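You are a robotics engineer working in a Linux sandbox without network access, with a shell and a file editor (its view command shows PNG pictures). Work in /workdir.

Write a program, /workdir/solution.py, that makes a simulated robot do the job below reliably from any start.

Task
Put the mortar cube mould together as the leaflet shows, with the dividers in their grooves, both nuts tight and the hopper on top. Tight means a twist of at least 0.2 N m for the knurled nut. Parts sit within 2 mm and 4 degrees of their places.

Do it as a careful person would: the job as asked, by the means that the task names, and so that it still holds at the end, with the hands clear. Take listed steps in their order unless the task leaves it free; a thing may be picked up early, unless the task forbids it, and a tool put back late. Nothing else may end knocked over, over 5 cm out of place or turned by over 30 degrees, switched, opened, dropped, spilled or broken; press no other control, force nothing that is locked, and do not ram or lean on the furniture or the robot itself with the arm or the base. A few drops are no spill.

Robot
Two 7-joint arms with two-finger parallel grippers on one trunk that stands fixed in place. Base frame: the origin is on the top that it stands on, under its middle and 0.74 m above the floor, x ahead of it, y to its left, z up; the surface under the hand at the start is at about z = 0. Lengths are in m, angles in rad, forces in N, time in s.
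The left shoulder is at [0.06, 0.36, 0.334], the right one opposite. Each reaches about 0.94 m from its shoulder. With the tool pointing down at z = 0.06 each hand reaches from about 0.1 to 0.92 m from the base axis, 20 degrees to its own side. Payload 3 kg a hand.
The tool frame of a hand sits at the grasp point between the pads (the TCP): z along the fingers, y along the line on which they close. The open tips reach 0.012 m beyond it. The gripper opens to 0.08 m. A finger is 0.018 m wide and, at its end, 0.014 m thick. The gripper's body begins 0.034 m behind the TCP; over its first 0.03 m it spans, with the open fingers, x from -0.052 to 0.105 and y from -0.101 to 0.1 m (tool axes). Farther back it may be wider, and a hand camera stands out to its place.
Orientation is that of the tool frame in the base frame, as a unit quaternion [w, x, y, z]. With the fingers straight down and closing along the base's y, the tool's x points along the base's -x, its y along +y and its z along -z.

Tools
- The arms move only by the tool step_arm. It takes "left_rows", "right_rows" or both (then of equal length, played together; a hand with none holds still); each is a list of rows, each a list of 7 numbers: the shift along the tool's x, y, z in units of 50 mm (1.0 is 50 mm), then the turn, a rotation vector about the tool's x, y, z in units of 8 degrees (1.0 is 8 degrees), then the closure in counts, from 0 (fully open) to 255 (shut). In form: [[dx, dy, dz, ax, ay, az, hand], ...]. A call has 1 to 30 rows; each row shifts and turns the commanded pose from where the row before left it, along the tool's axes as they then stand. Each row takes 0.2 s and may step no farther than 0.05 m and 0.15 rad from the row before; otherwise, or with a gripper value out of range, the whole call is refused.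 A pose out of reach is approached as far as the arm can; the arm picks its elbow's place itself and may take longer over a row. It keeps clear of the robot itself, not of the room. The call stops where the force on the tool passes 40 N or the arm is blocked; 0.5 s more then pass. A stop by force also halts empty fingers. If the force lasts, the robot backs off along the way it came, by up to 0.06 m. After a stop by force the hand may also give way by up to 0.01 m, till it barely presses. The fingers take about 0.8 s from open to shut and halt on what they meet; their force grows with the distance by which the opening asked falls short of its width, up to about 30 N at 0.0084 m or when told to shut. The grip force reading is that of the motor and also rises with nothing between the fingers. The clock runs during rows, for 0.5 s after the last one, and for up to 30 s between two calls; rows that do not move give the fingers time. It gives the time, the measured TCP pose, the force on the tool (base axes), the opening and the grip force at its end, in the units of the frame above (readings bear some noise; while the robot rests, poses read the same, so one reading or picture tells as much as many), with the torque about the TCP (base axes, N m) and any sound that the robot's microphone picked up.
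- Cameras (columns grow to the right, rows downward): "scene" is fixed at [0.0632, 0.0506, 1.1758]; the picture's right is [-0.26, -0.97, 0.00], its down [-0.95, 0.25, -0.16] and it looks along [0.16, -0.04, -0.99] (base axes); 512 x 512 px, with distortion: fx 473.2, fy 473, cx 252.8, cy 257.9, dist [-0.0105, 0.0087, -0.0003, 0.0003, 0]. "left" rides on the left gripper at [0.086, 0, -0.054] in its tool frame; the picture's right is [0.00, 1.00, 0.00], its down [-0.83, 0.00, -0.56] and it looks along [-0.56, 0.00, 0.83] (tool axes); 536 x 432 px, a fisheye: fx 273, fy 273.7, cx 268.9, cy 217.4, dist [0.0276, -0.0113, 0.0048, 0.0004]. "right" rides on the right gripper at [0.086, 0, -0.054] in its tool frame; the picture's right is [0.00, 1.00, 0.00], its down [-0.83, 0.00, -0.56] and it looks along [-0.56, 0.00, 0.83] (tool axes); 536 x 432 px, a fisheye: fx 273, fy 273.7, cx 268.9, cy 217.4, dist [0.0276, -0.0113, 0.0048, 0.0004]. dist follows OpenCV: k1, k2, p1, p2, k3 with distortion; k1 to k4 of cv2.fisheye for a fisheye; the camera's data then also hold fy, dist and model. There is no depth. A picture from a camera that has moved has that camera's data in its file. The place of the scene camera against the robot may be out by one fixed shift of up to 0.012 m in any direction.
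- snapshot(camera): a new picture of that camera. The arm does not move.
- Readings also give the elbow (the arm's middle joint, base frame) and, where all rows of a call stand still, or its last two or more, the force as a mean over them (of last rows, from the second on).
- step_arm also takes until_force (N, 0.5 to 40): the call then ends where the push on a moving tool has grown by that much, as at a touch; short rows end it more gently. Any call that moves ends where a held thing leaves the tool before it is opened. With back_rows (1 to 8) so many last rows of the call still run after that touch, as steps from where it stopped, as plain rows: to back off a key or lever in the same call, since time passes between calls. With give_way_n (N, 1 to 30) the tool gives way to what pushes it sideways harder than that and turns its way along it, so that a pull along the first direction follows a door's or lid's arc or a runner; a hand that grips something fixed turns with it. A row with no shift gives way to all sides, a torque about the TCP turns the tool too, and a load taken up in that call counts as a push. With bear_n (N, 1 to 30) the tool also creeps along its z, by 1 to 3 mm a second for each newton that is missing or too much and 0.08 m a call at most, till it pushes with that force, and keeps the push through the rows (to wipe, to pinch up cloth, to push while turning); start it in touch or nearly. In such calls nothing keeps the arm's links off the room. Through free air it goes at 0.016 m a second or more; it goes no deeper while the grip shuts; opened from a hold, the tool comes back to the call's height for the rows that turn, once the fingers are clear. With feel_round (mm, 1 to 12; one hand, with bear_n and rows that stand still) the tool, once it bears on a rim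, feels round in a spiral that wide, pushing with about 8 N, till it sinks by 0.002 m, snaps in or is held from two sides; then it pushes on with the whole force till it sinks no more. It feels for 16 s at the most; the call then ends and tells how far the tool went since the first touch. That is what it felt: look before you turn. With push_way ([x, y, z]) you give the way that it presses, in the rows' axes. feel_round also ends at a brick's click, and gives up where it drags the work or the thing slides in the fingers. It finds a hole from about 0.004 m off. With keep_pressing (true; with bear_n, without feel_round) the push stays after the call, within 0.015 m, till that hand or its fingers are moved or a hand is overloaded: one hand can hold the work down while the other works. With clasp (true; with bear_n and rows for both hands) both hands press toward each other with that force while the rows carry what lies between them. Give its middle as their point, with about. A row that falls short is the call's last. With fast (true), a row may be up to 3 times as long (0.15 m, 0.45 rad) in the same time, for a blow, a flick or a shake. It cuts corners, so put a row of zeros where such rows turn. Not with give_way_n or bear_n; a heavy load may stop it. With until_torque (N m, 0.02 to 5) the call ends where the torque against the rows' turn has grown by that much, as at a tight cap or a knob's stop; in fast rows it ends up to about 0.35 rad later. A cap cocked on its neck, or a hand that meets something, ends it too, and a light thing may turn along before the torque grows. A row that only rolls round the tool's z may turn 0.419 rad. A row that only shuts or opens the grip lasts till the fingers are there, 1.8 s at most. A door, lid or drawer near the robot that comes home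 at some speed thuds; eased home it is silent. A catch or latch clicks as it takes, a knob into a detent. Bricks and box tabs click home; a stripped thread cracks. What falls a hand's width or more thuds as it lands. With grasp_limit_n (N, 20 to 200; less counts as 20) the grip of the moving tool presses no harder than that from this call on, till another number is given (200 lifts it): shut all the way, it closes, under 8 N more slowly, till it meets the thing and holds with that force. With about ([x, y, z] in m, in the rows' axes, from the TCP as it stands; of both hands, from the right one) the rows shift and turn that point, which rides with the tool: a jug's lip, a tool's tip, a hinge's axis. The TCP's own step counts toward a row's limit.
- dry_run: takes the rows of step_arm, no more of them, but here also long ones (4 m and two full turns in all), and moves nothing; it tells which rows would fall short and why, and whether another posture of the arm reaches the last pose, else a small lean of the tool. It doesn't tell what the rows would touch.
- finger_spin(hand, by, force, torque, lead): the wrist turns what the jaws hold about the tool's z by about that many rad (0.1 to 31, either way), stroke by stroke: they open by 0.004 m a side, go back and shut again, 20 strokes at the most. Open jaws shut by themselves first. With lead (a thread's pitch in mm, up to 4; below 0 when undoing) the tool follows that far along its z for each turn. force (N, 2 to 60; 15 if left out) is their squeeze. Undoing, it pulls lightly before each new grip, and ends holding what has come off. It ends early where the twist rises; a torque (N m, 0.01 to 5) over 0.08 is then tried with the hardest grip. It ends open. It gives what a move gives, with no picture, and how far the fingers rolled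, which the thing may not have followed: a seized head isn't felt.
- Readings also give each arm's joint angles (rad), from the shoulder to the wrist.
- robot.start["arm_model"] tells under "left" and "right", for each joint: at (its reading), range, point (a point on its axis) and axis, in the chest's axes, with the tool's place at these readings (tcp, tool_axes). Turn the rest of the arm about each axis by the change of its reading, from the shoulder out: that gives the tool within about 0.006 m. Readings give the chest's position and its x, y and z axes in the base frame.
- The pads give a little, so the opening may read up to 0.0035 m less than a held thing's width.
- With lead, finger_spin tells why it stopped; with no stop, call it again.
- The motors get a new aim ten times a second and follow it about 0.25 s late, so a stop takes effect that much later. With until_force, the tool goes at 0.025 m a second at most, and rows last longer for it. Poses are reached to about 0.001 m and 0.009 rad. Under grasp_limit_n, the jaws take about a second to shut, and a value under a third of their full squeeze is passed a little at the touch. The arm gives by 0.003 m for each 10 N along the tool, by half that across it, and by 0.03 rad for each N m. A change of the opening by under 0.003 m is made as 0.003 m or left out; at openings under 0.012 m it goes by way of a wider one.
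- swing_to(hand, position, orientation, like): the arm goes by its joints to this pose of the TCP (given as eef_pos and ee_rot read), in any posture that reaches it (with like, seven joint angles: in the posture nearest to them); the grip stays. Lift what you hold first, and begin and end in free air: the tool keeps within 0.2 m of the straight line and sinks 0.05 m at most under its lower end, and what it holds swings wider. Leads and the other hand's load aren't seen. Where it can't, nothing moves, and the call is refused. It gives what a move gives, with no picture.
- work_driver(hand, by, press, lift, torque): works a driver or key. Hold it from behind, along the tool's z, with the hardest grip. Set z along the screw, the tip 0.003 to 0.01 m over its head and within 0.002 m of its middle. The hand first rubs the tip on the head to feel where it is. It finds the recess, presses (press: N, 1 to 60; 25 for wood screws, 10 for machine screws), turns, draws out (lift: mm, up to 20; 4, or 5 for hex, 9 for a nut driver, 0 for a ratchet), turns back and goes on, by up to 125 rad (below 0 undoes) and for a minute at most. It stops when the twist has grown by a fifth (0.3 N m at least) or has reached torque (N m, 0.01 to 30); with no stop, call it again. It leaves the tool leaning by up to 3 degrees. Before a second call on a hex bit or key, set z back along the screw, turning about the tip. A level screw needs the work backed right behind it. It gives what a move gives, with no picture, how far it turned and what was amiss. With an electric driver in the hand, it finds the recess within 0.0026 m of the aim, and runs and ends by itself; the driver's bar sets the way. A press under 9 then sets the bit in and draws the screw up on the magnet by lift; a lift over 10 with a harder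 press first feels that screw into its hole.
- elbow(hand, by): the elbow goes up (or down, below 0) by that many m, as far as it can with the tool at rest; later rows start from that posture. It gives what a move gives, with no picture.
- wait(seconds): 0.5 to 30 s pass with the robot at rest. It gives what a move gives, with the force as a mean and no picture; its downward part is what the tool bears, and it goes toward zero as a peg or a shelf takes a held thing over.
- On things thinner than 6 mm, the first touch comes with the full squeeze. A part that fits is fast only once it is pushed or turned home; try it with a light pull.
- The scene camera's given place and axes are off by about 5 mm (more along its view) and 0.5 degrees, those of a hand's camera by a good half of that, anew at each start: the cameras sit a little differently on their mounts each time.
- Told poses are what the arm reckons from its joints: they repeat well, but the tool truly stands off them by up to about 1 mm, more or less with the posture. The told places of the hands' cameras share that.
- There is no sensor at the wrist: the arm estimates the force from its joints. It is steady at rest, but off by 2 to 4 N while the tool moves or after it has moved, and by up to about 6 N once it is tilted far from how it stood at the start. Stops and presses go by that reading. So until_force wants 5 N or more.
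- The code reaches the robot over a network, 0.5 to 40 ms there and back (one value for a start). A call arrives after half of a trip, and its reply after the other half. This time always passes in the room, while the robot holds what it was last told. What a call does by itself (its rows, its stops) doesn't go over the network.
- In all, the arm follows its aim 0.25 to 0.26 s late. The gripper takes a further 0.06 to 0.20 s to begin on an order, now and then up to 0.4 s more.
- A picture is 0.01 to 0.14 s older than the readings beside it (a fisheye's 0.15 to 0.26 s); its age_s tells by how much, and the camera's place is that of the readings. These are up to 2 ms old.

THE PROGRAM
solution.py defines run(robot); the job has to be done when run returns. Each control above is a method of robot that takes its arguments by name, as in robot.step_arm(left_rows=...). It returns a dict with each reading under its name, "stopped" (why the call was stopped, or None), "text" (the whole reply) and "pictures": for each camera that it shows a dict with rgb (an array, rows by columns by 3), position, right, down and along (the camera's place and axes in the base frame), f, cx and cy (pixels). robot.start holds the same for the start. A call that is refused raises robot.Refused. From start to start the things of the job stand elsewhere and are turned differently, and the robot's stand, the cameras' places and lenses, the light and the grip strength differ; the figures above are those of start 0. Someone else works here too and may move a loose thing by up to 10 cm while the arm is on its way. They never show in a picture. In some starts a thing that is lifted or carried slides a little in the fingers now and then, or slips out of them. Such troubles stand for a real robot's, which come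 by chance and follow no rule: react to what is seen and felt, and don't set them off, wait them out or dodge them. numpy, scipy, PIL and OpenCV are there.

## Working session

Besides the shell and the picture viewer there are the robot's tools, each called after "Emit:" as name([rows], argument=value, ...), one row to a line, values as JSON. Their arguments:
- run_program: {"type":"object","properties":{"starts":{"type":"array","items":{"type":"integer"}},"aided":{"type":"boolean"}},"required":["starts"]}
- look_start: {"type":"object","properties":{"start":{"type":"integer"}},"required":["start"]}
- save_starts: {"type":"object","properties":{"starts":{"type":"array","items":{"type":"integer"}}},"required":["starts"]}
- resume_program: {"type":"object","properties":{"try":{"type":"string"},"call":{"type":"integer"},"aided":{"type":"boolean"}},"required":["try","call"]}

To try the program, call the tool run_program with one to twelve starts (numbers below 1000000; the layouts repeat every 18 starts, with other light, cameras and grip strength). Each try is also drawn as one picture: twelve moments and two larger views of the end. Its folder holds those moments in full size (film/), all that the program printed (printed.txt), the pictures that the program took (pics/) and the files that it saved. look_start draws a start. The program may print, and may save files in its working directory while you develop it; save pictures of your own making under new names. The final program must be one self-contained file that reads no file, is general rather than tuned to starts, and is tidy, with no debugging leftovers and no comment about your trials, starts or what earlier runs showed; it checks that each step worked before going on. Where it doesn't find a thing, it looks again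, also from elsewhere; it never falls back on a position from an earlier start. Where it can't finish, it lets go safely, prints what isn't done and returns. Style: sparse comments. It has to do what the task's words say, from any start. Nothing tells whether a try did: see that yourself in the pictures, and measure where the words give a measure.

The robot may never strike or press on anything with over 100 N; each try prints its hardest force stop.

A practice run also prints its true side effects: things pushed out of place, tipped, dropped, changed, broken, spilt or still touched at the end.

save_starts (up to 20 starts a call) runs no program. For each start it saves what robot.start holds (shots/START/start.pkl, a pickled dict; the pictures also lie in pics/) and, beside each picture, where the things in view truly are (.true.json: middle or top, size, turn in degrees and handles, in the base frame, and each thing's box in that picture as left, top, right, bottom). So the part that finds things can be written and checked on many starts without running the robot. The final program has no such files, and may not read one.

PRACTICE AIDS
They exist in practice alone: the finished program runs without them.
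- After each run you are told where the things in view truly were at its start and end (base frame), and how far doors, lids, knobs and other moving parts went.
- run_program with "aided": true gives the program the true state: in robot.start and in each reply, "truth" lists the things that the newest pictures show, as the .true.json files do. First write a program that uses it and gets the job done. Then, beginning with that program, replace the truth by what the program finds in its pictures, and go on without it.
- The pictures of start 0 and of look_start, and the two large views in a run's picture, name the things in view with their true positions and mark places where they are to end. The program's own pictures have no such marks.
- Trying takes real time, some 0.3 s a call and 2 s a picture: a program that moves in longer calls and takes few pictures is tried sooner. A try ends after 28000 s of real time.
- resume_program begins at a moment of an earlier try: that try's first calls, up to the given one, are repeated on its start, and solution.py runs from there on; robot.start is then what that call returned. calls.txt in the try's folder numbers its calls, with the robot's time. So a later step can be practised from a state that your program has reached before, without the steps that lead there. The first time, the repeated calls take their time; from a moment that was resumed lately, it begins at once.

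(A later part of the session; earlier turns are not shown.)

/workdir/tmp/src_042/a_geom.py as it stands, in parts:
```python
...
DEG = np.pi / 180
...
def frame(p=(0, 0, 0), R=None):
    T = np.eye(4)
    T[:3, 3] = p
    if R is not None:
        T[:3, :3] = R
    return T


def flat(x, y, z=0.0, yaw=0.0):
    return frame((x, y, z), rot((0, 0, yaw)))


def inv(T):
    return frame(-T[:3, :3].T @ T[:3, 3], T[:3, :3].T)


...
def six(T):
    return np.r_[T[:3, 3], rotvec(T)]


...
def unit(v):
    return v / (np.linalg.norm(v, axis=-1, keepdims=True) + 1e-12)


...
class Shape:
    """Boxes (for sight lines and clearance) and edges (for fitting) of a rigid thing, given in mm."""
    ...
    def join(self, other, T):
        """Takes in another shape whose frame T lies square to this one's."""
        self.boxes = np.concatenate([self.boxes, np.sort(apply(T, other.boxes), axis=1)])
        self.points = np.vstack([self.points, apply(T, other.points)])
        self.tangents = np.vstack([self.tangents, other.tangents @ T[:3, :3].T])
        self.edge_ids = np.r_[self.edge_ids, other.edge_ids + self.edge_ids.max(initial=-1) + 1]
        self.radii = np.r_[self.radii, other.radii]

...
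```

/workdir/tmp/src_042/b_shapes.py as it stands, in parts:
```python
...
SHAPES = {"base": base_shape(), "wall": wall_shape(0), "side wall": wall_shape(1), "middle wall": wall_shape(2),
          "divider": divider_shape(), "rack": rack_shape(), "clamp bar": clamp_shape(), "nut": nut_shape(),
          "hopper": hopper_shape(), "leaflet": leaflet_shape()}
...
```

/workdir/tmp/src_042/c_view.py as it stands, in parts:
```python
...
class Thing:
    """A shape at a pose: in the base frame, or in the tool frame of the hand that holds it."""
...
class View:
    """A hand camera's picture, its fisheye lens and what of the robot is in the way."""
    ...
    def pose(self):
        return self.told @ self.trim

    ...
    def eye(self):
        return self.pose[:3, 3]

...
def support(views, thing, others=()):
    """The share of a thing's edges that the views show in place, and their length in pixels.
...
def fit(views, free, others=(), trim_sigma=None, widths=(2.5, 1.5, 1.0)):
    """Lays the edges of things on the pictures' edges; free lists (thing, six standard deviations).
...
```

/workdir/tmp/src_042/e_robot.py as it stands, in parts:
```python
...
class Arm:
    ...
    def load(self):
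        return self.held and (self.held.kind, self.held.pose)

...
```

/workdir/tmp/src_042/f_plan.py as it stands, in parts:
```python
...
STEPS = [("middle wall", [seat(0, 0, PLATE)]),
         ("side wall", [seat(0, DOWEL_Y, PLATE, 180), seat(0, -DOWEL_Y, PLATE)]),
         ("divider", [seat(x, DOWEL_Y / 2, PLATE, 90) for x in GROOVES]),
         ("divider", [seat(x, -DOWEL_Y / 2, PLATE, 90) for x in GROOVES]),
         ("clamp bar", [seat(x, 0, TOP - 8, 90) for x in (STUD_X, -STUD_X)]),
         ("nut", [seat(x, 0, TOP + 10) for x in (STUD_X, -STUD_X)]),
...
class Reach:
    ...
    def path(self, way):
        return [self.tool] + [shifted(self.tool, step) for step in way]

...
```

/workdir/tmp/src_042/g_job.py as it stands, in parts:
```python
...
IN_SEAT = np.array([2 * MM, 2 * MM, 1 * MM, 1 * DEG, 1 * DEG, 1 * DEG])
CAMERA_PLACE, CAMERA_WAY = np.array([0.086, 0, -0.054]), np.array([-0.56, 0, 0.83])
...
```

Emit:
run_program(starts=[178,179,180,181,182,183,184,185,271828,314160,777777,90011])

```text
start 178: the program ran to its end; ended at 1157 s after 810 calls; force stops 0; side effects: none; picture: runs/043_start178/film.png
truly, at the start (base frame, m): mould base middle [0.419, 0.074, 0.038], turned -106.0 degrees; mould middle wall middle [0.171, 0.08, 0.02], turned 8.0 degrees; mould side wall middle [0.579, 0.444, 0.02], turned -13.0 degrees; mould side wall middle [0.173, -0.122, 0.02], turned 97.0 degrees; mould divider middle [0.418, 0.42, 0.026], turned -113.0 degrees; mould divider middle [0.403, 0.385, 0.026], turned -113.0 degrees; mould divider middle [0.388, 0.35, 0.026], turned -113.0 degrees; mould divider middle [0.373, 0.315, 0.026], turned -113.0 degrees; clamp bar middle [0.598, 0.344, 0.009], turned 100.0 degrees; mould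 divider middle [0.312, -0.078, 0.026], turned -104.0 degrees; mould divider middle [0.303, -0.115, 0.026], turned -104.0 degrees; mould divider middle [0.294, -0.152, 0.026], turned -104.0 degrees; mould divider middle [0.285, -0.189, 0.026], turned -104.0 degrees; clamp bar middle [0.247, 0.236, 0.009], turned -57.0 degrees; filling hopper middle [0.434, -0.174, 0.02], turned -95.0 degrees; knurled nut middle [0.563, 0.529, 0.009], turned 11.0 degrees
truly, at the end (base frame, m): mould base middle [0.419, 0.074, 0.038], turned -106.0 degrees; mould middle wall middle [0.419, 0.074, 0.035], turned -106.0 degrees; mould side wall middle [0.471, 0.059, 0.035], turned 74.0 degrees; mould side wall middle [0.367, 0.089, 0.035], turned -106.0 degrees; mould divider middle [0.413, 0.151, 0.035], turned -106.0 degrees; mould divider middle [0.386, 0.059, 0.035], turned -106.0 degrees; mould divider middle [0.373, 0.013, 0.035], turned -106.0 degrees; mould divider middle [0.439, 0.043, 0.035], turned -106.0 degrees; clamp bar middle [0.446, 0.169, 0.056], turned -106.0 degrees; mould divider middle [0.465, 0.136, 0.035], turned 74.0 degrees; mould divider middle [0.425, -0.003, 0.035], turned -107.0 degrees; mould divider middle [0.451, 0.09, 0.035], turned 74.0 degrees; mould divider middle [0.4, 0.105, 0.035], turned 74.0 degrees; clamp bar middle [0.392, -0.02, 0.056], turned 74.0 degrees; filling hopper middle [0.419, 0.074, 0.068], turned 74.0 degrees; knurled nut middle [0.446, 0.168, 0.074], turned -135.0 degrees
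A nut is drawn up with 0.25 N m.
A nut is drawn up with 0.38 N m.
The mould is put together.

start 179: the program ran to its end; ended at 1129 s after 751 calls; force stops 0; side effects: none; picture: runs/043_start179/film.png
truly, at the start (base frame, m): mould base middle [0.409, -0.161, 0.038], turned -79.0 degrees; mould middle wall middle [0.143, -0.061, 0.02], turned -50.0 degrees; mould side wall middle [0.181, 0.191, 0.02], turned -161.0 degrees; mould side wall middle [0.311, -0.486, 0.02], turned -47.0 degrees; mould divider middle [0.35, 0.138, 0.026], turned -92.0 degrees; mould divider middle [0.349, 0.1, 0.026], turned -92.0 degrees; mould divider middle [0.348, 0.062, 0.026], turned -92.0 degrees; mould divider middle [0.347, 0.024, 0.026], turned -92.0 degrees; clamp bar middle [0.227, -0.272, 0.009], turned 89.0 degrees; mould divider middle [0.41, -0.362, 0.026], turned -77.0 degrees; mould divider middle [0.418, -0.399, 0.026], turned -77.0 degrees; mould divider middle [0.426, -0.436, 0.026], turned -77.0 degrees; mould divider middle [0.435, -0.473, 0.026], turned -77.0 degrees; clamp bar middle [0.538, 0.134, 0.009], turned -97.0 degrees; filling hopper middle [0.542, -0.414, 0.02], turned 102.0 degrees; knurled nut middle [0.217, -0.198, 0.009], turned 34.0 degrees
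truly, at the end (base frame, m): mould base middle [0.409, -0.161, 0.038], turned -79.0 degrees; mould middle wall middle [0.409, -0.162, 0.035], turned 101.0 degrees; mould side wall middle [0.356, -0.172, 0.035], turned -79.0 degrees; mould side wall middle [0.463, -0.151, 0.035], turned 101.0 degrees; mould divider middle [0.44, -0.18, 0.035], turned -79.0 degrees; mould divider middle [0.423, -0.086, 0.035], turned -79.0 degrees; mould divider middle [0.432, -0.133, 0.035], turned 101.0 degrees; mould divider middle [0.449, -0.227, 0.035], turned -79.0 degrees; clamp bar middle [0.428, -0.258, 0.056], turned -79.0 degrees; mould divider middle [0.396, -0.237, 0.035], turned 101.0 degrees; mould divider middle [0.387, -0.19, 0.035], turned -79.0 degrees; mould divider middle [0.378, -0.143, 0.035], turned -79.0 degrees; mould divider middle [0.369, -0.096, 0.035], turned -79.0 degrees; clamp bar middle [0.392, -0.065, 0.056], turned -79.0 degrees; filling hopper middle [0.41, -0.161, 0.068], turned 101.0 degrees; knurled nut middle [0.391, -0.065, 0.074], turned 93.0 degrees
A nut is drawn up with 0.41 N m.
A nut is drawn up with 0.38 N m.
The mould is put together.

start 180: the program ran to its end; ended at 1413 s after 954 calls; force stops 0; side effects: none; picture: runs/043_start180/film.png
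truly, at the start (base frame, m): mould base middle [0.359, 0.008, 0.038], turned -97.0 degrees; mould middle wall middle [0.254, 0.052, 0.02], turned -98.0 degrees; mould side wall middle [0.205, 0.033, 0.02], turned -106.0 degrees; mould side wall middle [0.127, -0.229, 0.02], turned -12.0 degrees; mould divider middle [0.486, 0.323, 0.026], turned -97.0 degrees; mould divider middle [0.481, 0.285, 0.026], turned -97.0 degrees; mould divider middle [0.476, 0.247, 0.026], turned -97.0 degrees; mould divider middle [0.471, 0.21, 0.026], turned -97.0 degrees; clamp bar middle [0.471, -0.074, 0.009], turned 165.0 degrees; mould divider middle [0.303, -0.192, 0.026], turned -97.0 degrees; mould divider middle [0.299, -0.23, 0.026], turned -97.0 degrees; mould divider middle [0.294, -0.268, 0.026], turned -97.0 degrees; mould divider middle [0.289, -0.305, 0.026], turned -97.0 degrees; clamp bar middle [0.252, 0.358, 0.009], turned 22.0 degrees; filling hopper middle [0.457, -0.311, 0.02], turned -118.0 degrees; knurled nut middle [0.568, 0.338, 0.009], turned -61.0 degrees
truly, at the end (base frame, m): mould base middle [0.359, 0.008, 0.038], turned -97.0 degrees; mould middle wall middle [0.359, 0.008, 0.035], turned -97.0 degrees; mould side wall middle [0.305, 0.015, 0.035], turned -97.0 degrees; mould side wall middle [0.413, 0.001, 0.035], turned 83.0 degrees; mould divider middle [0.377, -0.067, 0.035], turned 83.0 degrees; mould divider middle [0.383, -0.019, 0.035], turned 83.0 degrees; mould divider middle [0.323, -0.06, 0.035], turned -97.0 degrees; mould divider middle [0.329, -0.013, 0.035], turned -97.0 degrees; clamp bar middle [0.348, -0.089, 0.056], turned 83.0 degrees; mould divider middle [0.335, 0.035, 0.035], turned 83.0 degrees; mould divider middle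 [0.341, 0.083, 0.035], turned -97.0 degrees; mould divider middle [0.394, 0.076, 0.035], turned -97.0 degrees; mould divider middle [0.39, 0.028, 0.035], turned -97.0 degrees; clamp bar middle [0.371, 0.106, 0.056], turned 83.0 degrees; filling hopper middle [0.359, 0.008, 0.068], turned -97.0 degrees; knurled nut middle [0.371, 0.105, 0.074], turned -21.0 degrees
Setback: the side wall is not where it was.
Setback: the divider has slid in the fingers.
Setback: the divider has slid in the fingers.
Setback: the divider does not go in.
A nut is drawn up with 0.38 N m.
A nut is drawn up with 0.31 N m.
Setback: the hopper is not where it was.
The mould is put together.

start 181: the program ran to its end; ended at 1113 s after 748 calls; force stops 0; side effects: none; picture: runs/043_start181/film.png
truly, at the start (base frame, m): mould base middle [0.348, 0.003, 0.038], turned 95.0 degrees; mould middle wall middle [0.139, -0.023, 0.02], turned -94.0 degrees; mould side wall middle [0.253, 0.341, 0.02], turned -97.0 degrees; mould side wall middle [0.144, -0.184, 0.02], turned 6.0 degrees; mould divider middle [0.315, 0.297, 0.026], turned -93.0 degrees; mould divider middle [0.313, 0.259, 0.026], turned -93.0 degrees; mould divider middle [0.31, 0.221, 0.026], turned -93.0 degrees; mould divider middle [0.308, 0.183, 0.026], turned -93.0 degrees; clamp bar middle [0.421, 0.412, 0.009], turned -170.0 degrees; mould divider middle [0.304, -0.227, 0.026], turned -92.0 degrees; mould divider middle [0.303, -0.265, 0.026], turned -92.0 degrees; mould divider middle [0.302, -0.303, 0.026], turned -92.0 degrees; mould divider middle [0.301, -0.341, 0.026], turned -92.0 degrees; clamp bar middle [0.181, 0.232, 0.009], turned -170.0 degrees; filling hopper middle [0.471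, -0.388, 0.02], turned -149.0 degrees; knurled nut middle [0.474, -0.035, 0.009], turned -171.0 degrees
truly, at the end (base frame, m): mould base middle [0.348, 0.003, 0.038], turned 95.0 degrees; mould middle wall middle [0.348, 0.003, 0.035], turned 96.0 degrees; mould side wall middle [0.402, 0.008, 0.035], turned 95.0 degrees; mould side wall middle [0.295, -0.002, 0.035], turned -85.0 degrees; mould divider middle [0.382, -0.066, 0.035], turned -84.0 degrees; mould divider middle [0.315, 0.072, 0.035], turned 95.0 degrees; mould divider middle [0.319, 0.025, 0.035], turned -85.0 degrees; mould divider middle [0.324, -0.023, 0.035], turned 95.0 degrees; clamp bar middle [0.358, -0.094, 0.056], turned 95.0 degrees; mould divider middle [0.328, -0.071, 0.035], turned -85.0 degrees; mould divider middle [0.368, 0.077, 0.035], turned 95.0 degrees; mould divider middle [0.377, -0.018, 0.035], turned 95.0 degrees; mould divider middle [0.373, 0.03, 0.035], turned -85.0 degrees; clamp bar middle [0.34, 0.101, 0.056], turned -85.0 degrees; filling hopper middle [0.349, 0.004, 0.068], turned -85.0 degrees; knurled nut middle [0.357, -0.094, 0.074], turned 154.0 degrees
Setback: the clamp bar is not where it was.
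A nut is drawn up with 0.48 N m.
A nut is drawn up with 0.46 N m.
The mould is put together.

start 182: the program ran to its end; ended at 1187 s after 855 calls; force stops 0; side effects: none; picture: runs/043_start182/film.png
truly, at the start (base frame, m): mould base middle [0.383, 0.069, 0.038], turned 73.0 degrees; mould middle wall middle [0.031, 0.155, 0.02], turned -34.0 degrees; mould side wall middle [0.179, 0.225, 0.02], turned -83.0 degrees; mould side wall middle [0.141, -0.19, 0.02], turned -85.0 degrees; mould divider middle [0.243, 0.363, 0.026], turned -91.0 degrees; mould divider middle [0.243, 0.325, 0.026], turned -91.0 degrees; mould divider middle [0.242, 0.287, 0.026], turned -91.0 degrees; mould divider middle [0.242, 0.249, 0.026], turned -91.0 degrees; clamp bar middle [0.534, 0.375, 0.009], turned 8.0 degrees; mould divider middle [0.36, -0.147, 0.026], turned -85.0 degrees; mould divider middle [0.364, -0.185, 0.026], turned -85.0 degrees; mould divider middle [0.367, -0.222, 0.026], turned -85.0 degrees; mould divider middle [0.37, -0.26, 0.026], turned -85.0 degrees; clamp bar middle [0.423, 0.329, 0.009], turned -81.0 degrees; filling hopper middle [0.483, -0.19, 0.02], turned -80.0 degrees; knurled nut middle [0.441, 0.405, 0.009], turned -43.0 degrees
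truly, at the end (base frame, m): mould base middle [0.383, 0.069, 0.038], turned 73.0 degrees; mould middle wall middle [0.383, 0.069, 0.035], turned 73.0 degrees; mould side wall middle [0.332, 0.084, 0.035], turned -107.0 degrees; mould side wall middle [0.435, 0.053, 0.035], turned 73.0 degrees; mould divider middle [0.402, 0.038, 0.035], turned -107.0 degrees; mould divider middle [0.416, 0.084, 0.035], turned -107.0 degrees; mould divider middle [0.431, 0.13, 0.035], turned -107.0 degrees; mould divider middle [0.387, -0.008, 0.035], turned -107.0 degrees; clamp bar middle [0.413, 0.162, 0.056], turned -107.0 degrees; mould divider middle [0.365, 0.099, 0.035], turned -107.0 degrees; mould divider middle [0.351, 0.054, 0.035], turned -107.0 degrees; mould divider middle [0.336, 0.008, 0.035], turned 73.0 degrees; mould divider middle [0.379, 0.145, 0.035], turned -107.0 degrees; clamp bar middle [0.355, -0.024, 0.056], turned -107.0 degrees; filling hopper middle [0.383, 0.068, 0.068], turned -107.0 degrees; knurled nut middle [0.354, -0.025, 0.074], turned -13.0 degrees
Setback: the divider has slid in the fingers.
Setback: the divider does not go in.
Setback: the divider slipped out of the fingers.
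A nut is drawn up with 0.37 N m.
A nut is drawn up with 0.41 N m.
The mould is put together.

start 183: the program ran to its end; ended at 1191 s after 843 calls; force stops 0; side effects: none; picture: runs/043_start183/film.png
truly, at the start (base frame, m): mould base middle [0.455, 0.046, 0.038], turned 93.0 degrees; mould middle wall middle [0.209, 0.142, 0.02], turned 168.0 degrees; mould side wall middle [0.285, 0.359, 0.02], turned -91.0 degrees; mould side wall middle [0.164, -0.063, 0.02], turned 64.0 degrees; mould divider middle [0.352, 0.374, 0.026], turned -95.0 degrees; mould divider middle [0.349, 0.336, 0.026], turned -95.0 degrees; mould divider middle [0.346, 0.299, 0.026], turned -95.0 degrees; mould divider middle [0.343, 0.261, 0.026], turned -95.0 degrees; clamp bar middle [0.482, 0.277, 0.009], turned -35.0 degrees; mould divider middle [0.313, -0.185, 0.026], turned -97.0 degrees; mould divider middle [0.309, -0.223, 0.026], turned -97.0 degrees; mould divider middle [0.304, -0.26, 0.026], turned -97.0 degrees; mould divider middle [0.3, -0.298, 0.026], turned -97.0 degrees; clamp bar middle [0.179, 0.279, 0.009], turned -21.0 degrees; filling hopper middle [0.482, -0.314, 0.02], turned -82.0 degrees; knurled nut middle [0.613, 0.275, 0.009], turned 37.0 degrees
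truly, at the end (base frame, m): mould base middle [0.455, 0.046, 0.038], turned 93.0 degrees; mould middle wall middle [0.455, 0.046, 0.035], turned 93.0 degrees; mould side wall middle [0.401, 0.043, 0.035], turned -87.0 degrees; mould side wall middle [0.509, 0.049, 0.035], turned 93.0 degrees; mould divider middle [0.48, 0.072, 0.035], turned -87.0 degrees; mould divider middle [0.478, 0.12, 0.035], turned -87.0 degrees; mould divider middle [0.426, 0.069, 0.035], turned -86.0 degrees; mould divider middle [0.431, -0.027, 0.035], turned -86.0 degrees; clamp bar middle [0.449, 0.144, 0.056], turned 93.0 degrees; mould divider middle [0.423, 0.117, 0.035], turned -87.0 degrees; mould divider middle [0.43, 0.021, 0.035], turned -87.0 degrees; mould divider middle [0.486, -0.024, 0.035], turned -87.0 degrees; mould divider middle [0.483, 0.024, 0.035], turned 93.0 degrees; clamp bar middle [0.46, -0.052, 0.056], turned -87.0 degrees; filling hopper middle [0.455, 0.046, 0.068], turned 93.0 degrees; knurled nut middle [0.46, -0.052, 0.073], turned -159.0 degrees
Setback: the divider has slid in the fingers.
A nut is drawn up with 0.54 N m.
A nut is drawn up with 0.54 N m.
Setback: the hopper slipped out of the fingers.
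The mould is put together.

start 184: the program ran to its end; ended at 1468 s after 936 calls; force stops 1, the hardest at 40 N; side effects: none; picture: runs/043_start184/film.png
truly, at the start (base frame, m): mould base middle [0.302, 0.294, 0.038], turned 150.0 degrees; mould middle wall middle [0.057, 0.136, 0.02], turned 103.0 degrees; mould side wall middle [0.044, 0.618, 0.02], turned 121.0 degrees; mould side wall middle [0.199, -0.141, 0.02], turned -152.0 degrees; mould divider middle [0.19, 0.567, 0.026], turned -84.0 degrees; mould divider middle [0.194, 0.529, 0.026], turned -84.0 degrees; mould divider middle [0.198, 0.492, 0.026], turned -84.0 degrees; mould divider middle [0.202, 0.454, 0.026], turned -84.0 degrees; clamp bar middle [0.268, 0.642, 0.009], turned 12.0 degrees; mould divider middle [0.291, 0.076, 0.026], turned -80.0 degrees; mould divider middle [0.297, 0.039, 0.026], turned -80.0 degrees; mould divider middle [0.304, 0.001, 0.026], turned -80.0 degrees; mould divider middle [0.311, -0.036, 0.026], turned -80.0 degrees; clamp bar middle [0.319, 0.507, 0.009], turned -104.0 degrees; filling hopper middle [0.537, 0.007, 0.02], turned 86.0 degrees; knurled nut middle [0.181, 0.703, 0.009], turned -95.0 degrees
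truly, at the end (base frame, m): mould base middle [0.313, 0.274, 0.038], turned 136.0 degrees; mould middle wall middle [0.313, 0.274, 0.035], turned 136.0 degrees; mould side wall middle [0.276, 0.236, 0.035], turned -44.0 degrees; mould side wall middle [0.351, 0.313, 0.035], turned 136.0 degrees; mould divider middle [0.349, 0.277, 0.035], turned -44.0 degrees; mould divider middle [0.315, 0.31, 0.035], turned -44.0 degrees; mould divider middle [0.281, 0.344, 0.035], turned -44.0 degrees; clamp bar middle [0.385, 0.206, 0.056], turned 136.0 degrees; mould divider middle [0.346, 0.205, 0.035], turned 136.0 degrees; mould divider middle [0.312, 0.238, 0.035], turned 135.0 degrees; mould divider middle [0.243, 0.305, 0.035], turned -45.0 degrees; mould divider middle [0.277, 0.272, 0.035], turned 136.0 degrees; clamp bar middle [0.243, 0.342, 0.056], turned -44.0 degrees; filling hopper middle [0.314, 0.274, 0.068], turned 136.0 degrees; knurled nut middle [0.384, 0.206, 0.073], turned -149.0 degrees; knurled nut middle [0.242, 0.342, 0.074], turned 75.0 degrees
A nut is drawn up with 0.41 N m.
A nut is drawn up with 0.33 N m.
The mould is put together.

start 185: the program ran to its end; ended at 1037 s after 726 calls; force stops 0; side effects: none; picture: runs/043_start185/film.png
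truly, at the start (base frame, m): mould base middle [0.356, 0.031, 0.038], turned 101.0 degrees; mould middle wall middle [0.239, 0.007, 0.02], turned -76.0 degrees; mould side wall middle [0.138, 0.113, 0.02], turned -95.0 degrees; mould side wall middle [0.128, -0.173, 0.02], turned 105.0 degrees; mould divider middle [0.233, 0.336, 0.026], turned -76.0 degrees; mould divider middle [0.242, 0.299, 0.026], turned -76.0 degrees; mould divider middle [0.252, 0.262, 0.026], turned -76.0 degrees; mould divider middle [0.261, 0.226, 0.026], turned -76.0 degrees; clamp bar middle [0.404, 0.266, 0.009], turned -65.0 degrees; mould divider middle [0.303, -0.161, 0.026], turned -44.0 degrees; mould divider middle [0.33, -0.188, 0.026], turned -44.0 degrees; mould divider middle [0.357, -0.214, 0.026], turned -44.0 degrees; mould divider middle [0.384, -0.241, 0.026], turned -44.0 degrees; clamp bar middle [0.537, 0.385, 0.009], turned 23.0 degrees; filling hopper middle [0.526, -0.235, 0.02], turned 10.0 degrees; knurled nut middle [0.455, 0.202, 0.009], turned 76.0 degrees
truly, at the end (base frame, m): mould base middle [0.356, 0.031, 0.038], turned 101.0 degrees; mould middle wall middle [0.356, 0.03, 0.035], turned -79.0 degrees; mould side wall middle [0.409, 0.041, 0.035], turned 101.0 degrees; mould side wall middle [0.303, 0.02, 0.035], turned -79.0 degrees; mould divider middle [0.378, 0.059, 0.035], turned -78.0 degrees; mould divider middle [0.388, 0.013, 0.035], turned -78.0 degrees; mould divider middle [0.369, 0.107, 0.035], turned -78.0 degrees; mould divider middle [0.343, -0.046, 0.035], turned 102.0 degrees; clamp bar middle [0.376, -0.065, 0.056], turned 102.0 degrees; mould divider middle [0.335, 0.001, 0.035], turned -79.0 degrees; mould divider middle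 [0.315, 0.095, 0.035], turned 102.0 degrees; mould divider middle [0.396, -0.035, 0.035], turned -78.0 degrees; mould divider middle [0.325, 0.048, 0.035], turned 102.0 degrees; clamp bar middle [0.337, 0.126, 0.056], turned -79.0 degrees; filling hopper middle [0.356, 0.029, 0.068], turned -79.0 degrees; knurled nut middle [0.376, -0.065, 0.074], turned 33.0 degrees
A nut is drawn up with 0.40 N m.
A nut is drawn up with 0.43 N m.
The mould is put together.

start 271828: the program ran to its end; ended at 1444 s after 944 calls; force stops 0; side effects: none; picture: runs/043_start271828/film.png
truly, at the start (base frame, m): mould base middle [0.427, 0.004, 0.038], turned -94.0 degrees; mould middle wall middle [0.157, -0.08, 0.02], turned 89.0 degrees; mould side wall middle [0.234, 0.243, 0.02], turned -84.0 degrees; mould side wall middle [0.259, -0.129, 0.02], turned -89.0 degrees; mould divider middle [0.315, 0.284, 0.026], turned -74.0 degrees; mould divider middle [0.325, 0.247, 0.026], turned -74.0 degrees; mould divider middle [0.335, 0.211, 0.026], turned -74.0 degrees; mould divider middle [0.346, 0.174, 0.026], turned -74.0 degrees; clamp bar middle [0.352, 0.393, 0.009], turned -99.0 degrees; mould divider middle [0.326, -0.176, 0.026], turned -85.0 degrees; mould divider middle [0.33, -0.213, 0.026], turned -85.0 degrees; mould divider middle [0.333, -0.251, 0.026], turned -85.0 degrees; mould divider middle [0.336, -0.289, 0.026], turned -85.0 degrees; clamp bar middle [-0.002, 0.22, 0.009], turned -89.0 degrees; filling hopper middle [0.484, -0.265, 0.02], turned -88.0 degrees; knurled nut middle [0.143, 0.193, 0.009], turned 13.0 degrees
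truly, at the end (base frame, m): mould base middle [0.427, 0.004, 0.038], turned -94.0 degrees; mould middle wall middle [0.428, 0.004, 0.035], turned 86.0 degrees; mould side wall middle [0.481, 0.001, 0.035], turned 86.0 degrees; mould side wall middle [0.373, 0.008, 0.035], turned -94.0 degrees; mould divider middle [0.405, 0.078, 0.035], turned 86.0 degrees; mould divider middle [0.399, -0.018, 0.035], turned 86.0 degrees; mould divider middle [0.396, -0.066, 0.035], turned 86.0 degrees; mould divider middle [0.45, -0.069, 0.035], turned -94.0 degrees; clamp bar middle [0.421, -0.094, 0.056], turned -94.0 degrees; mould divider middle [0.456, 0.026, 0.035], turned -94.0 degrees; mould divider middle [0.453, -0.022, 0.035], turned -94.0 degrees; mould divider middle [0.459, 0.075, 0.035], turned 87.0 degrees; mould divider middle [0.402, 0.03, 0.035], turned -94.0 degrees; clamp bar middle [0.434, 0.102, 0.056], turned -94.0 degrees; filling hopper middle [0.428, 0.005, 0.068], turned -94.0 degrees; knurled nut middle [0.42, -0.094, 0.074], turned 17.0 degrees
Setback: no free way for the right arm.
A nut is drawn up with 0.32 N m.
A nut is drawn up with 0.26 N m.
The mould is put together.

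start 314160: the program ran to its end; ended at 1438 s after 989 calls; force stops 0; side effects: none; picture: runs/043_start314160/film.png
truly, at the start (base frame, m): mould base middle [0.328, 0.091, 0.038], turned -101.0 degrees; mould middle wall middle [0.163, 0.009, 0.02], turned -93.0 degrees; mould side wall middle [0.007, 0.188, 0.02], turned -49.0 degrees; mould side wall middle [0.252, -0.173, 0.02], turned 94.0 degrees; mould divider middle [0.233, 0.416, 0.026], turned -90.0 degrees; mould divider middle [0.234, 0.378, 0.026], turned -90.0 degrees; mould divider middle [0.234, 0.34, 0.026], turned -90.0 degrees; mould divider middle [0.234, 0.302, 0.026], turned -90.0 degrees; clamp bar middle [0.353, 0.307, 0.009], turned -119.0 degrees; mould divider middle [0.101, -0.007, 0.026], turned -94.0 degrees; mould divider middle [0.098, -0.045, 0.026], turned -94.0 degrees; mould divider middle [0.094, -0.12, 0.026], turned -94.0 degrees; clamp bar middle [0.459, 0.477, 0.009], turned 141.0 degrees; filling hopper middle [0.42, -0.262, 0.02], turned -4.0 degrees; knurled nut middle [0.349, 0.425, 0.009], turned 110.0 degrees; knurled nut middle [0.489, 0.351, 0.009], turned 165.0 degrees
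truly, at the end (base frame, m): mould base middle [0.327, 0.091, 0.038], turned -101.0 degrees; mould middle wall middle [0.328, 0.091, 0.035], turned -100.0 degrees; mould side wall middle [0.274, 0.101, 0.035], turned -101.0 degrees; mould side wall middle [0.381, 0.082, 0.035], turned 79.0 degrees; mould divider middle [0.297, 0.073, 0.035], turned -101.0 degrees; mould divider middle [0.315, 0.167, 0.035], turned 79.0 degrees; mould divider middle [0.35, 0.063, 0.035], turned -100.0 degrees; mould divider middle [0.359, 0.11, 0.035], turned -101.0 degrees; clamp bar middle [0.346, 0.188, 0.056], turned 79.0 degrees; mould divider middle [0.288, 0.026, 0.035], turned 80.0 degrees; mould divider middle [0.305, 0.12, 0.035], turned 79.0 degrees; mould divider middle [0.341, 0.016, 0.035], turned -100.0 degrees; mould divider middle [0.368, 0.157, 0.035], turned -101.0 degrees; clamp bar middle [0.31, -0.005, 0.056], turned -101.0 degrees; filling hopper middle [0.328, 0.091, 0.068], turned -101.0 degrees; knurled nut middle [0.345, 0.188, 0.074], turned 106.0 degrees
Setback: the divider has slid in the fingers.
Setback: the clamp bar is not where it was.
A nut is drawn up with 0.27 N m.
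A nut is drawn up with 0.28 N m.
The mould is put together.

start 777777: the program ran to its end; ended at 1284 s after 878 calls; force stops 0; side effects: none; picture: runs/043_start777777/film.png
truly, at the start (base frame, m): mould base middle [0.425, 0.218, 0.038], turned -103.0 degrees; mould middle wall middle [0.273, 0.277, 0.02], turned -92.0 degrees; mould side wall middle [0.138, 0.494, 0.02], turned -32.0 degrees; mould side wall middle [0.157, 0.091, 0.02], turned -124.0 degrees; mould divider middle [0.302, 0.544, 0.026], turned -83.0 degrees; mould divider middle [0.307, 0.507, 0.026], turned -83.0 degrees; mould divider middle [0.311, 0.469, 0.026], turned -83.0 degrees; mould divider middle [0.316, 0.431, 0.026], turned -83.0 degrees; clamp bar middle [0.432, 0.455, 0.009], turned -80.0 degrees; mould divider middle [0.28, 0.029, 0.026], turned -83.0 degrees; mould divider middle [0.285, -0.009, 0.026], turned -83.0 degrees; mould divider middle [0.29, -0.047, 0.026], turned -83.0 degrees; mould divider middle [0.295, -0.084, 0.026], turned -83.0 degrees; clamp bar middle [0.466, 0.545, 0.009], turned 87.0 degrees; filling hopper middle [0.449, -0.059, 0.02], turned -70.0 degrees; knurled nut middle [0.173, 0.244, 0.009], turned 165.0 degrees
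truly, at the end (base frame, m): mould base middle [0.425, 0.218, 0.038], turned -103.0 degrees; mould middle wall middle [0.425, 0.219, 0.035], turned 77.0 degrees; mould side wall middle [0.372, 0.231, 0.035], turned -103.0 degrees; mould side wall middle [0.478, 0.207, 0.035], turned 77.0 degrees; mould divider middle [0.404, 0.249, 0.035], turned -102.0 degrees; mould divider middle [0.394, 0.202, 0.035], turned -103.0 degrees; mould divider middle [0.383, 0.155, 0.035], turned 77.0 degrees; mould divider middle [0.415, 0.296, 0.035], turned -103.0 degrees; clamp bar middle [0.448, 0.315, 0.056], turned 77.0 degrees; mould divider middle [0.446, 0.19, 0.035], turned 77.0 degrees; mould divider middle [0.468, 0.283, 0.035], turned -103.0 degrees; mould divider middle [0.436, 0.143, 0.035], turned 77.0 degrees; mould divider middle [0.457, 0.237, 0.035], turned 77.0 degrees; clamp bar middle [0.403, 0.122, 0.056], turned 77.0 degrees; filling hopper middle [0.426, 0.219, 0.068], turned 77.0 degrees; knurled nut middle [0.447, 0.314, 0.074], turned -169.0 degrees
Setback: the left hand did not get through: stopped in row 1 (left hand): the arm was blocked (arm near the robot's body); the commanded pose is now the measured one.
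Setback: the divider has slid in the fingers.
A nut is drawn up with 0.31 N m.
A nut is drawn up with 0.29 N m.
The mould is put together.

start 90011: the program ran to its end; ended at 1206 s after 855 calls; force stops 0; side effects: none; picture: runs/043_start90011/film.png
truly, at the start (base frame, m): mould base middle [0.427, -0.075, 0.038], turned -97.0 degrees; mould middle wall middle [0.136, -0.073, 0.02], turned 178.0 degrees; mould side wall middle [0.145, 0.106, 0.02], turned -15.0 degrees; mould side wall middle [0.51, -0.445, 0.02], turned -178.0 degrees; mould divider middle [0.294, 0.199, 0.026], turned -86.0 degrees; mould divider middle [0.297, 0.161, 0.026], turned -86.0 degrees; mould divider middle [0.3, 0.123, 0.026], turned -86.0 degrees; mould divider middle [0.302, 0.085, 0.026], turned -86.0 degrees; clamp bar middle [0.449, 0.321, 0.009], turned 169.0 degrees; mould divider middle [0.28, -0.285, 0.026], turned -81.0 degrees; mould divider middle [0.286, -0.323, 0.026], turned -81.0 degrees; mould divider middle [0.292, -0.36, 0.026], turned -81.0 degrees; mould divider middle [0.298, -0.398, 0.026], turned -81.0 degrees; clamp bar middle [0.431, 0.216, 0.009], turned -77.0 degrees; filling hopper middle [0.444, -0.328, 0.02], turned -86.0 degrees; knurled nut middle [0.173, 0.241, 0.009], turned -129.0 degrees
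truly, at the end (base frame, m): mould base middle [0.427, -0.075, 0.038], turned -97.0 degrees; mould middle wall middle [0.428, -0.075, 0.035], turned 83.0 degrees; mould side wall middle [0.373, -0.069, 0.035], turned -97.0 degrees; mould side wall middle [0.481, -0.082, 0.035], turned 83.0 degrees; mould divider middle [0.446, -0.15, 0.035], turned -97.0 degrees; mould divider middle [0.458, -0.055, 0.035], turned 83.0 degrees; mould divider middle [0.451, -0.103, 0.035], turned -97.0 degrees; mould divider middle [0.463, -0.007, 0.035], turned 83.0 degrees; clamp bar middle [0.44, 0.023, 0.056], turned 83.0 degrees; mould divider middle [0.41, -0.001, 0.035], turned 83.0 degrees; mould divider middle [0.392, -0.143, 0.035], turned 83.0 degrees; mould divider middle [0.397, -0.096, 0.035], turned 83.0 degrees; mould divider middle [0.404, -0.048, 0.035], turned 83.0 degrees; clamp bar middle [0.415, -0.173, 0.056], turned 83.0 degrees; filling hopper middle [0.427, -0.075, 0.068], turned 83.0 degrees; knurled nut middle [0.44, 0.022, 0.074], turned 48.0 degrees
Setback: the divider slipped out of the fingers.
A nut is drawn up with 0.28 N m.
A nut is drawn up with 0.39 N m.
The mould is put together.
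```

```bash
cd /workdir; ls runs/043_start185 runs/043_start185/pics | tail -12; tail -22 runs/043_start185/calls.txt | tr '\n' ';'; f=$(ls runs/043_start185/pics/*.json | tail -1); echo; cat $f | cut -c1-700; echo; sed -n 40,62p src/c_view.py; for r in runs/03[78]_* runs/042_*; do echo "${r#runs/} $(grep -h '## centred' $r/log.txt | tail -1 | awk '{print $4}') $(grep -h '## seated hopper' $r/log.txt | tail -1 | cut -c18-)  $(grep -h 'plan hopper' $r/log.txt | tail -1 | sed 's/.*grasp/grasp/; s/seat.*//')"; done; grep -n '"hopper"' src/f_plan.py
```

```text
755_left.json
755_left.png
758_left.json
758_left.png
762_left.json
762_left.png
765_left.json
765_left.png
768_left.json
768_left.png
774_left.json
774_left.png
705 1013.9 s snapshot;706 1015.1 s step_arm;707 1016.1 s wait;708 1016.1 s snapshot;709 1017.5 s step_arm;710 1020.4 s swing_to;711 1021.4 s wait;712 1021.4 s snapshot;713 1023.1 s step_arm;714 1024.1 s wait;715 1024.1 s snapshot;716 1025.0 s step_arm;717 1026.0 s wait;718 1026.0 s snapshot;719 1027.4 s step_arm;720 1029.7 s step_arm;721 1031.2 s step_arm;722 1032.3 s step_arm;723 1033.3 s wait;724 1033.3 s snapshot;725 1035.4 s swing_to;726 1037.2 s swing_to;
{"position": [0.3868, 0.124, 0.1909], "right": [0.9803, 0.1973, -0.0018], "down": [0.1644, -0.811, 0.5615], "along": [0.1093, -0.5508, -0.8275], "f": 273.0, "cx": 268.9, "cy": 217.4, "fy": 273.7, "dist": [0.0276, -0.0113, 0.0048, 0.0004], "model": "fisheye", "age_s": 0.201}

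class View:
    """A hand camera's picture, its fisheye lens and what of the robot is in the way."""

    def __init__(self, picture, arm, balls):
        self.rgb = np.asarray(picture["rgb"]).astype(np.float32)
        self.smooth = cv2.GaussianBlur(np.sqrt(self.rgb + 8) * 20, (0, 0), 0.6)
        self.focal = np.array([picture["f"], picture.get("fy", picture["f"])])
        self.centre = np.array([picture["cx"], picture["cy"]])
        self.dist = np.array(picture.get("dist", np.zeros(4)), float)
        u, _, vt = np.linalg.svd(np.array([picture["right"], picture["down"], picture["along"]]).T)
        self.told = frame(picture["position"], u @ vt)
        self.trim, self.bench, self.tool, self.opening = arm.trim, arm.bench, arm.pose, arm.opening
        self.tools = {arm: arm.pose, arm.other: arm.other.pose}
        self.free = self._free_pixels(balls)

    @property
    def pose(self):
        return self.told @ self.trim

    @property
    def eye(self):
        return self.pose[:3, 3]

037_start108   [0.1 -0.1 -0.1][-0.4 0.1 -0.2] [0.97 2583.32]  grasp [0 48] pitch 0 skew 0 
037_start109   [1.2 -0.1 -0.9][-0.2 0.2 0.1] [0.96 1991.56]  grasp [0 48] pitch 0 skew 0 
037_start110   [0.3 -0.2 0.5][-0.5 -0.0 0.0] [0.82 2710.04]  grasp [0 -48] pitch 0 skew 0 
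037_start111   [0.1 -0.3 -0.5][-0.1 -0.0 -0.1] [0.96 2398.23]  grasp [0 48] pitch 0 skew 0 
037_start112   [0.1 -0.6 -1.7][0.3 0.1 -0.1] [0.88 2344.04]  grasp [0 48] pitch 0 skew 0 
037_start114   [-0.2 0.1 -0.6][-0.4 -0.2 -0.2] [0.96 2364.65]  grasp [0 48] pitch 0 skew 0 
037_start119   [0.1 -0.3 0.2][-0.3 -0.0 0.1] [0.95 2642.74]  grasp [0 48] pitch 0 skew 0 
037_start120   [0.2 0.1 -0.7][-0.5 0.3 0.1] [0.83 2358.82]  grasp [0 48] pitch 0 skew 0 
037_start121   [0.9 0.3 -0.1][-0.2 0.2 -0.4] [0.85 2235.07]  grasp [0 -48] pitch 0 skew 0 
037_start122   [-0.1 0.3 -0.1][-0.1 0.1 0.0] [0.84 2498.61]  grasp [0 48] pitch 0 skew 0 
037_start124   [0.1 -0.5 0.1][-0.4 -0.0 -0.2] [0.95 2603.97]  grasp [0 48] pitch 0 skew 0 
037_start125   [-0.3 -0.2 -0.3][-0.2 0.1 -0.2] [0.83 2454.08]  grasp [0 48] pitch 0 skew 0 
038_start123456 0.4  [-0.1 0.3 0.0][-0.1 0.1 0.1] [0.99 2599.23]  grasp [0 48] pitch 0 skew 0 
038_start130 0.3  [-0.8 0.1 0.0][-0.5 -0.0 -0.1] [0.85 2578.41]  grasp [0 48] pitch 0 skew 0 
038_start131 -0.1  [-0.4 0.1 -0.3][0.3 0.4 0.0] [0.86 2625.18]  grasp [0 48] pitch 0 skew 0 
038_start132 0.0  [0.3 -0.2 -0.6][-0.3 0.2 -0.2] [0.95 2068.22]  grasp [0 48] pitch 0 skew 0 
038_start133 0.0  [-0.1 -0.2 -0.2][-0.1 -0.0 0.0] [0.98 2508.57]  grasp [0 48] pitch 0 skew 0 
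038_start134 -0.1  [-0.1 -0.1 -0.5][0.0 0.0 -0.0] [0.95 2535.67]  grasp [0 48] pitch 0 skew 0 
038_start135 0.2  [0.1 0.1 -0.1][0.1 0.0 0.0] [0.86 2574.12]  grasp [0 48] pitch 0 skew 0 
038_start136 -0.5  [0.0 0.2 -0.6][-0.2 0.1 -0.1] [0.92 2364.10]  grasp [0 48] pitch 0 skew 0 
038_start141 -0.5  [-0.2 0.0 -0.0][0.3 0.1 -0.0] [0.94 2315.29]  grasp [0 -48] pitch 0 skew 0 
038_start148 0.3  [0.3 0.2 0.0][0.0 0.3 -0.0] [0.89 2531.97]  grasp [0 -48] pitch 0 skew 0 
038_start500003 0.1  [0.1 0.4 0.2][-0.4 0.0 0.1] [0.90 2414.70]  grasp [0 48] pitch 0 skew 0 
038_start654321 -0.3  [0.9 -0.1 0.0][-0.4 -0.2 0.1] [0.98 2563.68]  grasp [0 48] pitch 0 skew 0 
042_start133 -0.4  [0.5 0.2 0.3][-0.2 0.0 0.1] [0.84 2572.46]  grasp [0 48] pitch 0 skew 0 
042_start150 -0.1  [0.5 0.1 -0.4][-1.0 0.2 -0.0] [0.80 2377.83]  grasp [0 48] pitch 0 skew 0 
042_start151 -0.5  [0.5 -0.1 -0.2][0.0 -0.1 0.1] [0.93 2504.07]  grasp [0 48] pitch 0 skew 0 
042_start152 -0.2  [0.2 -0.2 -0.2][0.0 0.2 -0.2] [0.86 2112.83]  grasp [0 48] pitch 0 skew 0 
042_start153 -0.0  [0.2 0.3 -0.3][0.1 0.2 0.0] [0.93 2394.83]  grasp [0 48] pitch 0 skew 0 
042_start154 -0.0  [0.4 0.2 -0.0][-0.4 0.2 0.3] [0.69 2549.54]  grasp [0 48] pitch 0 skew 0 
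042_start155 0.2  [0.4 -0.1 0.3][-0.2 0.3 0.2] [0.88 2593.56]  grasp [0 48] pitch 0 skew 0 
042_start156 -0.4  [0.4 0.1 -0.6][0.1 0.2 0.0] [0.67 2318.07]  grasp [0 48] pitch 0 skew 0 
042_start157 0.6  [0.3 -0.2 -0.9][-0.2 0.4 0.0] [0.91 2205.63]  grasp [0 -48] pitch 0 skew 0 
042_start158 -0.1  [-0.1 0.2 -0.0][-0.1 0.1 -0.1] [0.95 2652.81]  grasp [0 48] pitch 0 skew 0 
042_start159 -0.1  [-0.0 -0.3 -0.0][0.4 -0.0 0.0] [0.91 2420.88]  grasp [0 -48] pitch 0 skew 0 
042_start166 -0.6  [0.3 -0.5 -0.4][-0.1 0.0 -0.0] [0.95 1914.70]  grasp [0 48] pitch 0 skew 0 
91:    Part("hopper", 3, 14, 28, [(0, 0, y, yaw) for y in (48.5, -48.5) for yaw in (0, 180)], (0, 10, 20, -10)))}
114:         ("hopper", [seat(0, 0, TOP - 7)])]
```

```bash
cd /workdir && sed -n 72,103p src/c_view.py; cat > tmp/h1.py <<'E'
import sys,json,glob,types
sys.path.insert(0,'/workdir')
exec(''.join(open(f).read() for f in sorted(glob.glob('/workdir/src/*.py'))))
from PIL import Image
np.set_printoptions(suppress=True,precision=2,linewidth=200)
B={178:(.419,.074,-106),179:(.409,-.161,-79),180:(.359,.008,-97),181:(.348,.003,95),182:(.383,.069,73),183:(.455,.046,93),184:(.313,.274,136),185:(.356,.031,101),271828:(.427,.004,-94),314160:(.327,.091,-101),777777:(.425,.218,-103),90011:(.427,-.075,-97)}
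class A: pass
CAM=frame(CAMERA_PLACE,np.array([(0,1,0),unit(np.array((-.83,0,-.56))),unit(CAMERA_WAY)]).T)
def view(f,opening=.028):
    p=json.load(open(f)); p['rgb']=np.array(Image.open(f[:-4]+'png').convert('RGB'))
    a,o=A(),A(); a.other=o; o.pose=np.eye(4); a.trim=np.eye(4); a.bench=np.full(3,110.); a.opening=opening
    a.pose=frame(p['position'],np.array([p['right'],p['down'],p['along']]).T)@inv(CAM)
    return View(p,a,np.array([[0,0,5,.01]]))
def measure(f,b):
    v=view(f); T=flat(b[0],b[1],0,b[2]*DEG); sh=Shape(); sh.join(SHAPES['base'],np.eye(4))
    for k,seats in STEPS[:-1]:
        for s in seats: sh.join(SHAPES[k],s)
    S=STEPS[-1][1][0]; al=Shape(); al.join(sh,np.eye(4)); al.join(SHAPES['hopper'],S); w=Thing('base',T,al)
    fit([v],[(w,2*IN_SEAT)],[],widths=(8,6,4,2.5,1.5))
    m,h=Thing('base',w.pose,sh),Thing('hopper',w.pose@S)
    for _ in range(2):
        fit([v],[(m,IN_SEAT)],[h],widths=(4,2.5,1.5,1)); h.pose=m.pose@S
        fit([v],[(h,IN_SEAT*(1,1,.1,.1,.1,1))],[m],widths=(4,2.5,1.5,1))
    d=six(inv(m.pose@S)@h.pose); return d[:3]*1e3,d[3:]/DEG,support([v],m,[h])[0],support([v],h,[m])[0]
if __name__=='__main__':
    for s,b in B.items(): print(s,*measure(sorted(glob.glob(f'runs/043_start{s}/pics/*.json'),key=lambda f:int(f.split('/')[-1].split('_')[0]))[-1],b))
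E
OMP_NUM_THREADS=1 python tmp/h1.py
```

```text
                cv2.circle(free, (int(uv[0]), int(uv[1])), int(1.12 * self.focal[0] * np.arcsin(r / d)), 0, -1)
        return free

    def project(self, P):
        C, k = apply(inv(self.pose), P), self.dist
        r = np.hypot(C[..., 0], C[..., 1]) + 1e-12
        a = np.minimum(np.arctan2(r, C[..., 2]), 1.6)
        b = a * a
        xy = C[..., :2] * (a * (1 + b * (k[0] + b * (k[1] + b * (k[2] + b * k[3])))) / r)[..., None]
        return xy * self.focal + self.centre

    def shows(self, P, uv=None):
        """Which points fall on the picture with no part of the robot before them."""
        uv = self.project(P) if uv is None else uv
        h, w = self.free.shape
        u, v = np.clip(uv[:, 0], 0, w - 1).astype(int), np.clip(uv[:, 1], 0, h - 1).astype(int)
        ok = self.free[v, u] > 0
        if ok.any():
            boxes = np.concatenate([finger_boxes(self.opening, 1.5), PALM])
            ok[ok] = ~hidden_by(boxes, self.tool, self.eye, P[ok], 0)
        return ok

    def sample(self, uv, image=None):
        image = self.smooth if image is None else image
        return cv2.remap(image, uv.astype(np.float32), None, cv2.INTER_CUBIC, borderMode=cv2.BORDER_REPLICATE)

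    def place(self, thing):
        return self.tools[thing.hand] @ thing.pose if thing.hand else thing.pose


EDGE_FLOOR = 2.0

178 [ 0.06  0.2  -0.08] [ 0.05  0.   -0.14] 0.7911541017929851 0.881146607792649
179 [-0.32  0.27 -0.04] [ 0.02 -0.02 -0.14] 0.8602175718343605 0.9601490704110944
180 [-0.55  0.57  0.09] [-0.06 -0.14  0.45] 0.8145020465300089 0.8899031736973033
181 [ 0.26 -0.39  0.13] [-0.08  0.08  0.01] 0.8494438234867465 0.9281158041358201
182 [-0.55  0.15 -0.01] [ 0.   -0.1   0.28] 0.8035485874156229 0.9802861424355109
183 [ 0.26 -0.34 -0.02] [-0.   -0.02  0.12] 0.7807456924533883 0.8275042694850512
184 [ 0.41 -0.42 -0.05] [ 0.06 -0.02 -0.21] 0.8498026000973857 0.8521032198936664
185 [-1.12 -0.07  0.04] [-0.01 -0.03  0.02] 0.7543304354247488 0.892958790035363
271828 [-0.5   0.29 -0.06] [ 0.05 -0.02  0.02] 0.881507456709306 0.9512324284389329
314160 [ 0.44  0.78 -0.08] [0.03 0.   0.15] 0.8376181687256444 0.8100339375484067
777777 [-0.58  0.33 -0.09] [ 0.02 -0.   -0.12] 0.8397556095028951 0.8672146707097138
90011 [-0.19 -0.17 -0.04] [-0.03  0.02 -0.06] 0.8000071334280607 0.7380613508602653
```

View /workdir/runs/043_start185/pics/774_left.png

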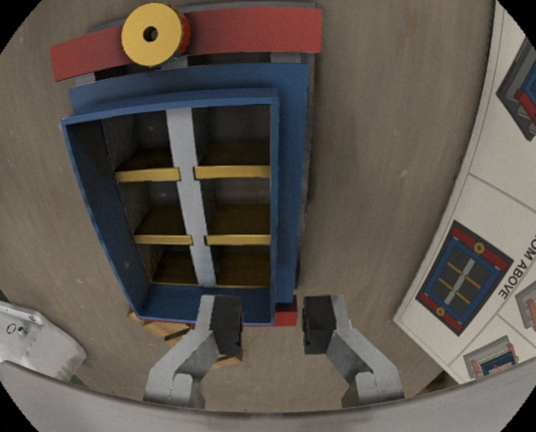

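```bash
cd /workdir && md5sum solution.py runs/043_start185/solution.py && grep -v -E '^[0-9]+ [0-9.]+ s [a-z_]+$' runs/043_start184/calls.txt | head; grep -h Setback runs/043_*/printed.txt | cut -c1-70 | sort | uniq -c; for k in "has slid" "slipped out" "not where" "does not go in"; do echo "$k: $(grep -l "$k" runs/043_*/printed.txt | wc -l) tries"; done; grep -h "drawn up" runs/043_*/printed.txt | awk '{print $7}' | sort -n | sed -n '1p;$p'
```

```text
187c7d6c8610224010a299b125bc9e6c  solution.py
187c7d6c8610224010a299b125bc9e6c  runs/043_start185/solution.py
      1 Setback: no free way for the right arm.
      2 Setback: the clamp bar is not where it was.
      2 Setback: the divider does not go in.
      6 Setback: the divider has slid in the fingers.
      2 Setback: the divider slipped out of the fingers.
      1 Setback: the hopper is not where it was.
      1 Setback: the hopper slipped out of the fingers.
      1 Setback: the left hand did not get through: stopped in row 1 (left han
      1 Setback: the side wall is not where it was.
has slid: 5 tries
slipped out: 3 tries
not where: 3 tries
does not go in: 2 tries
0.25
0.54
```

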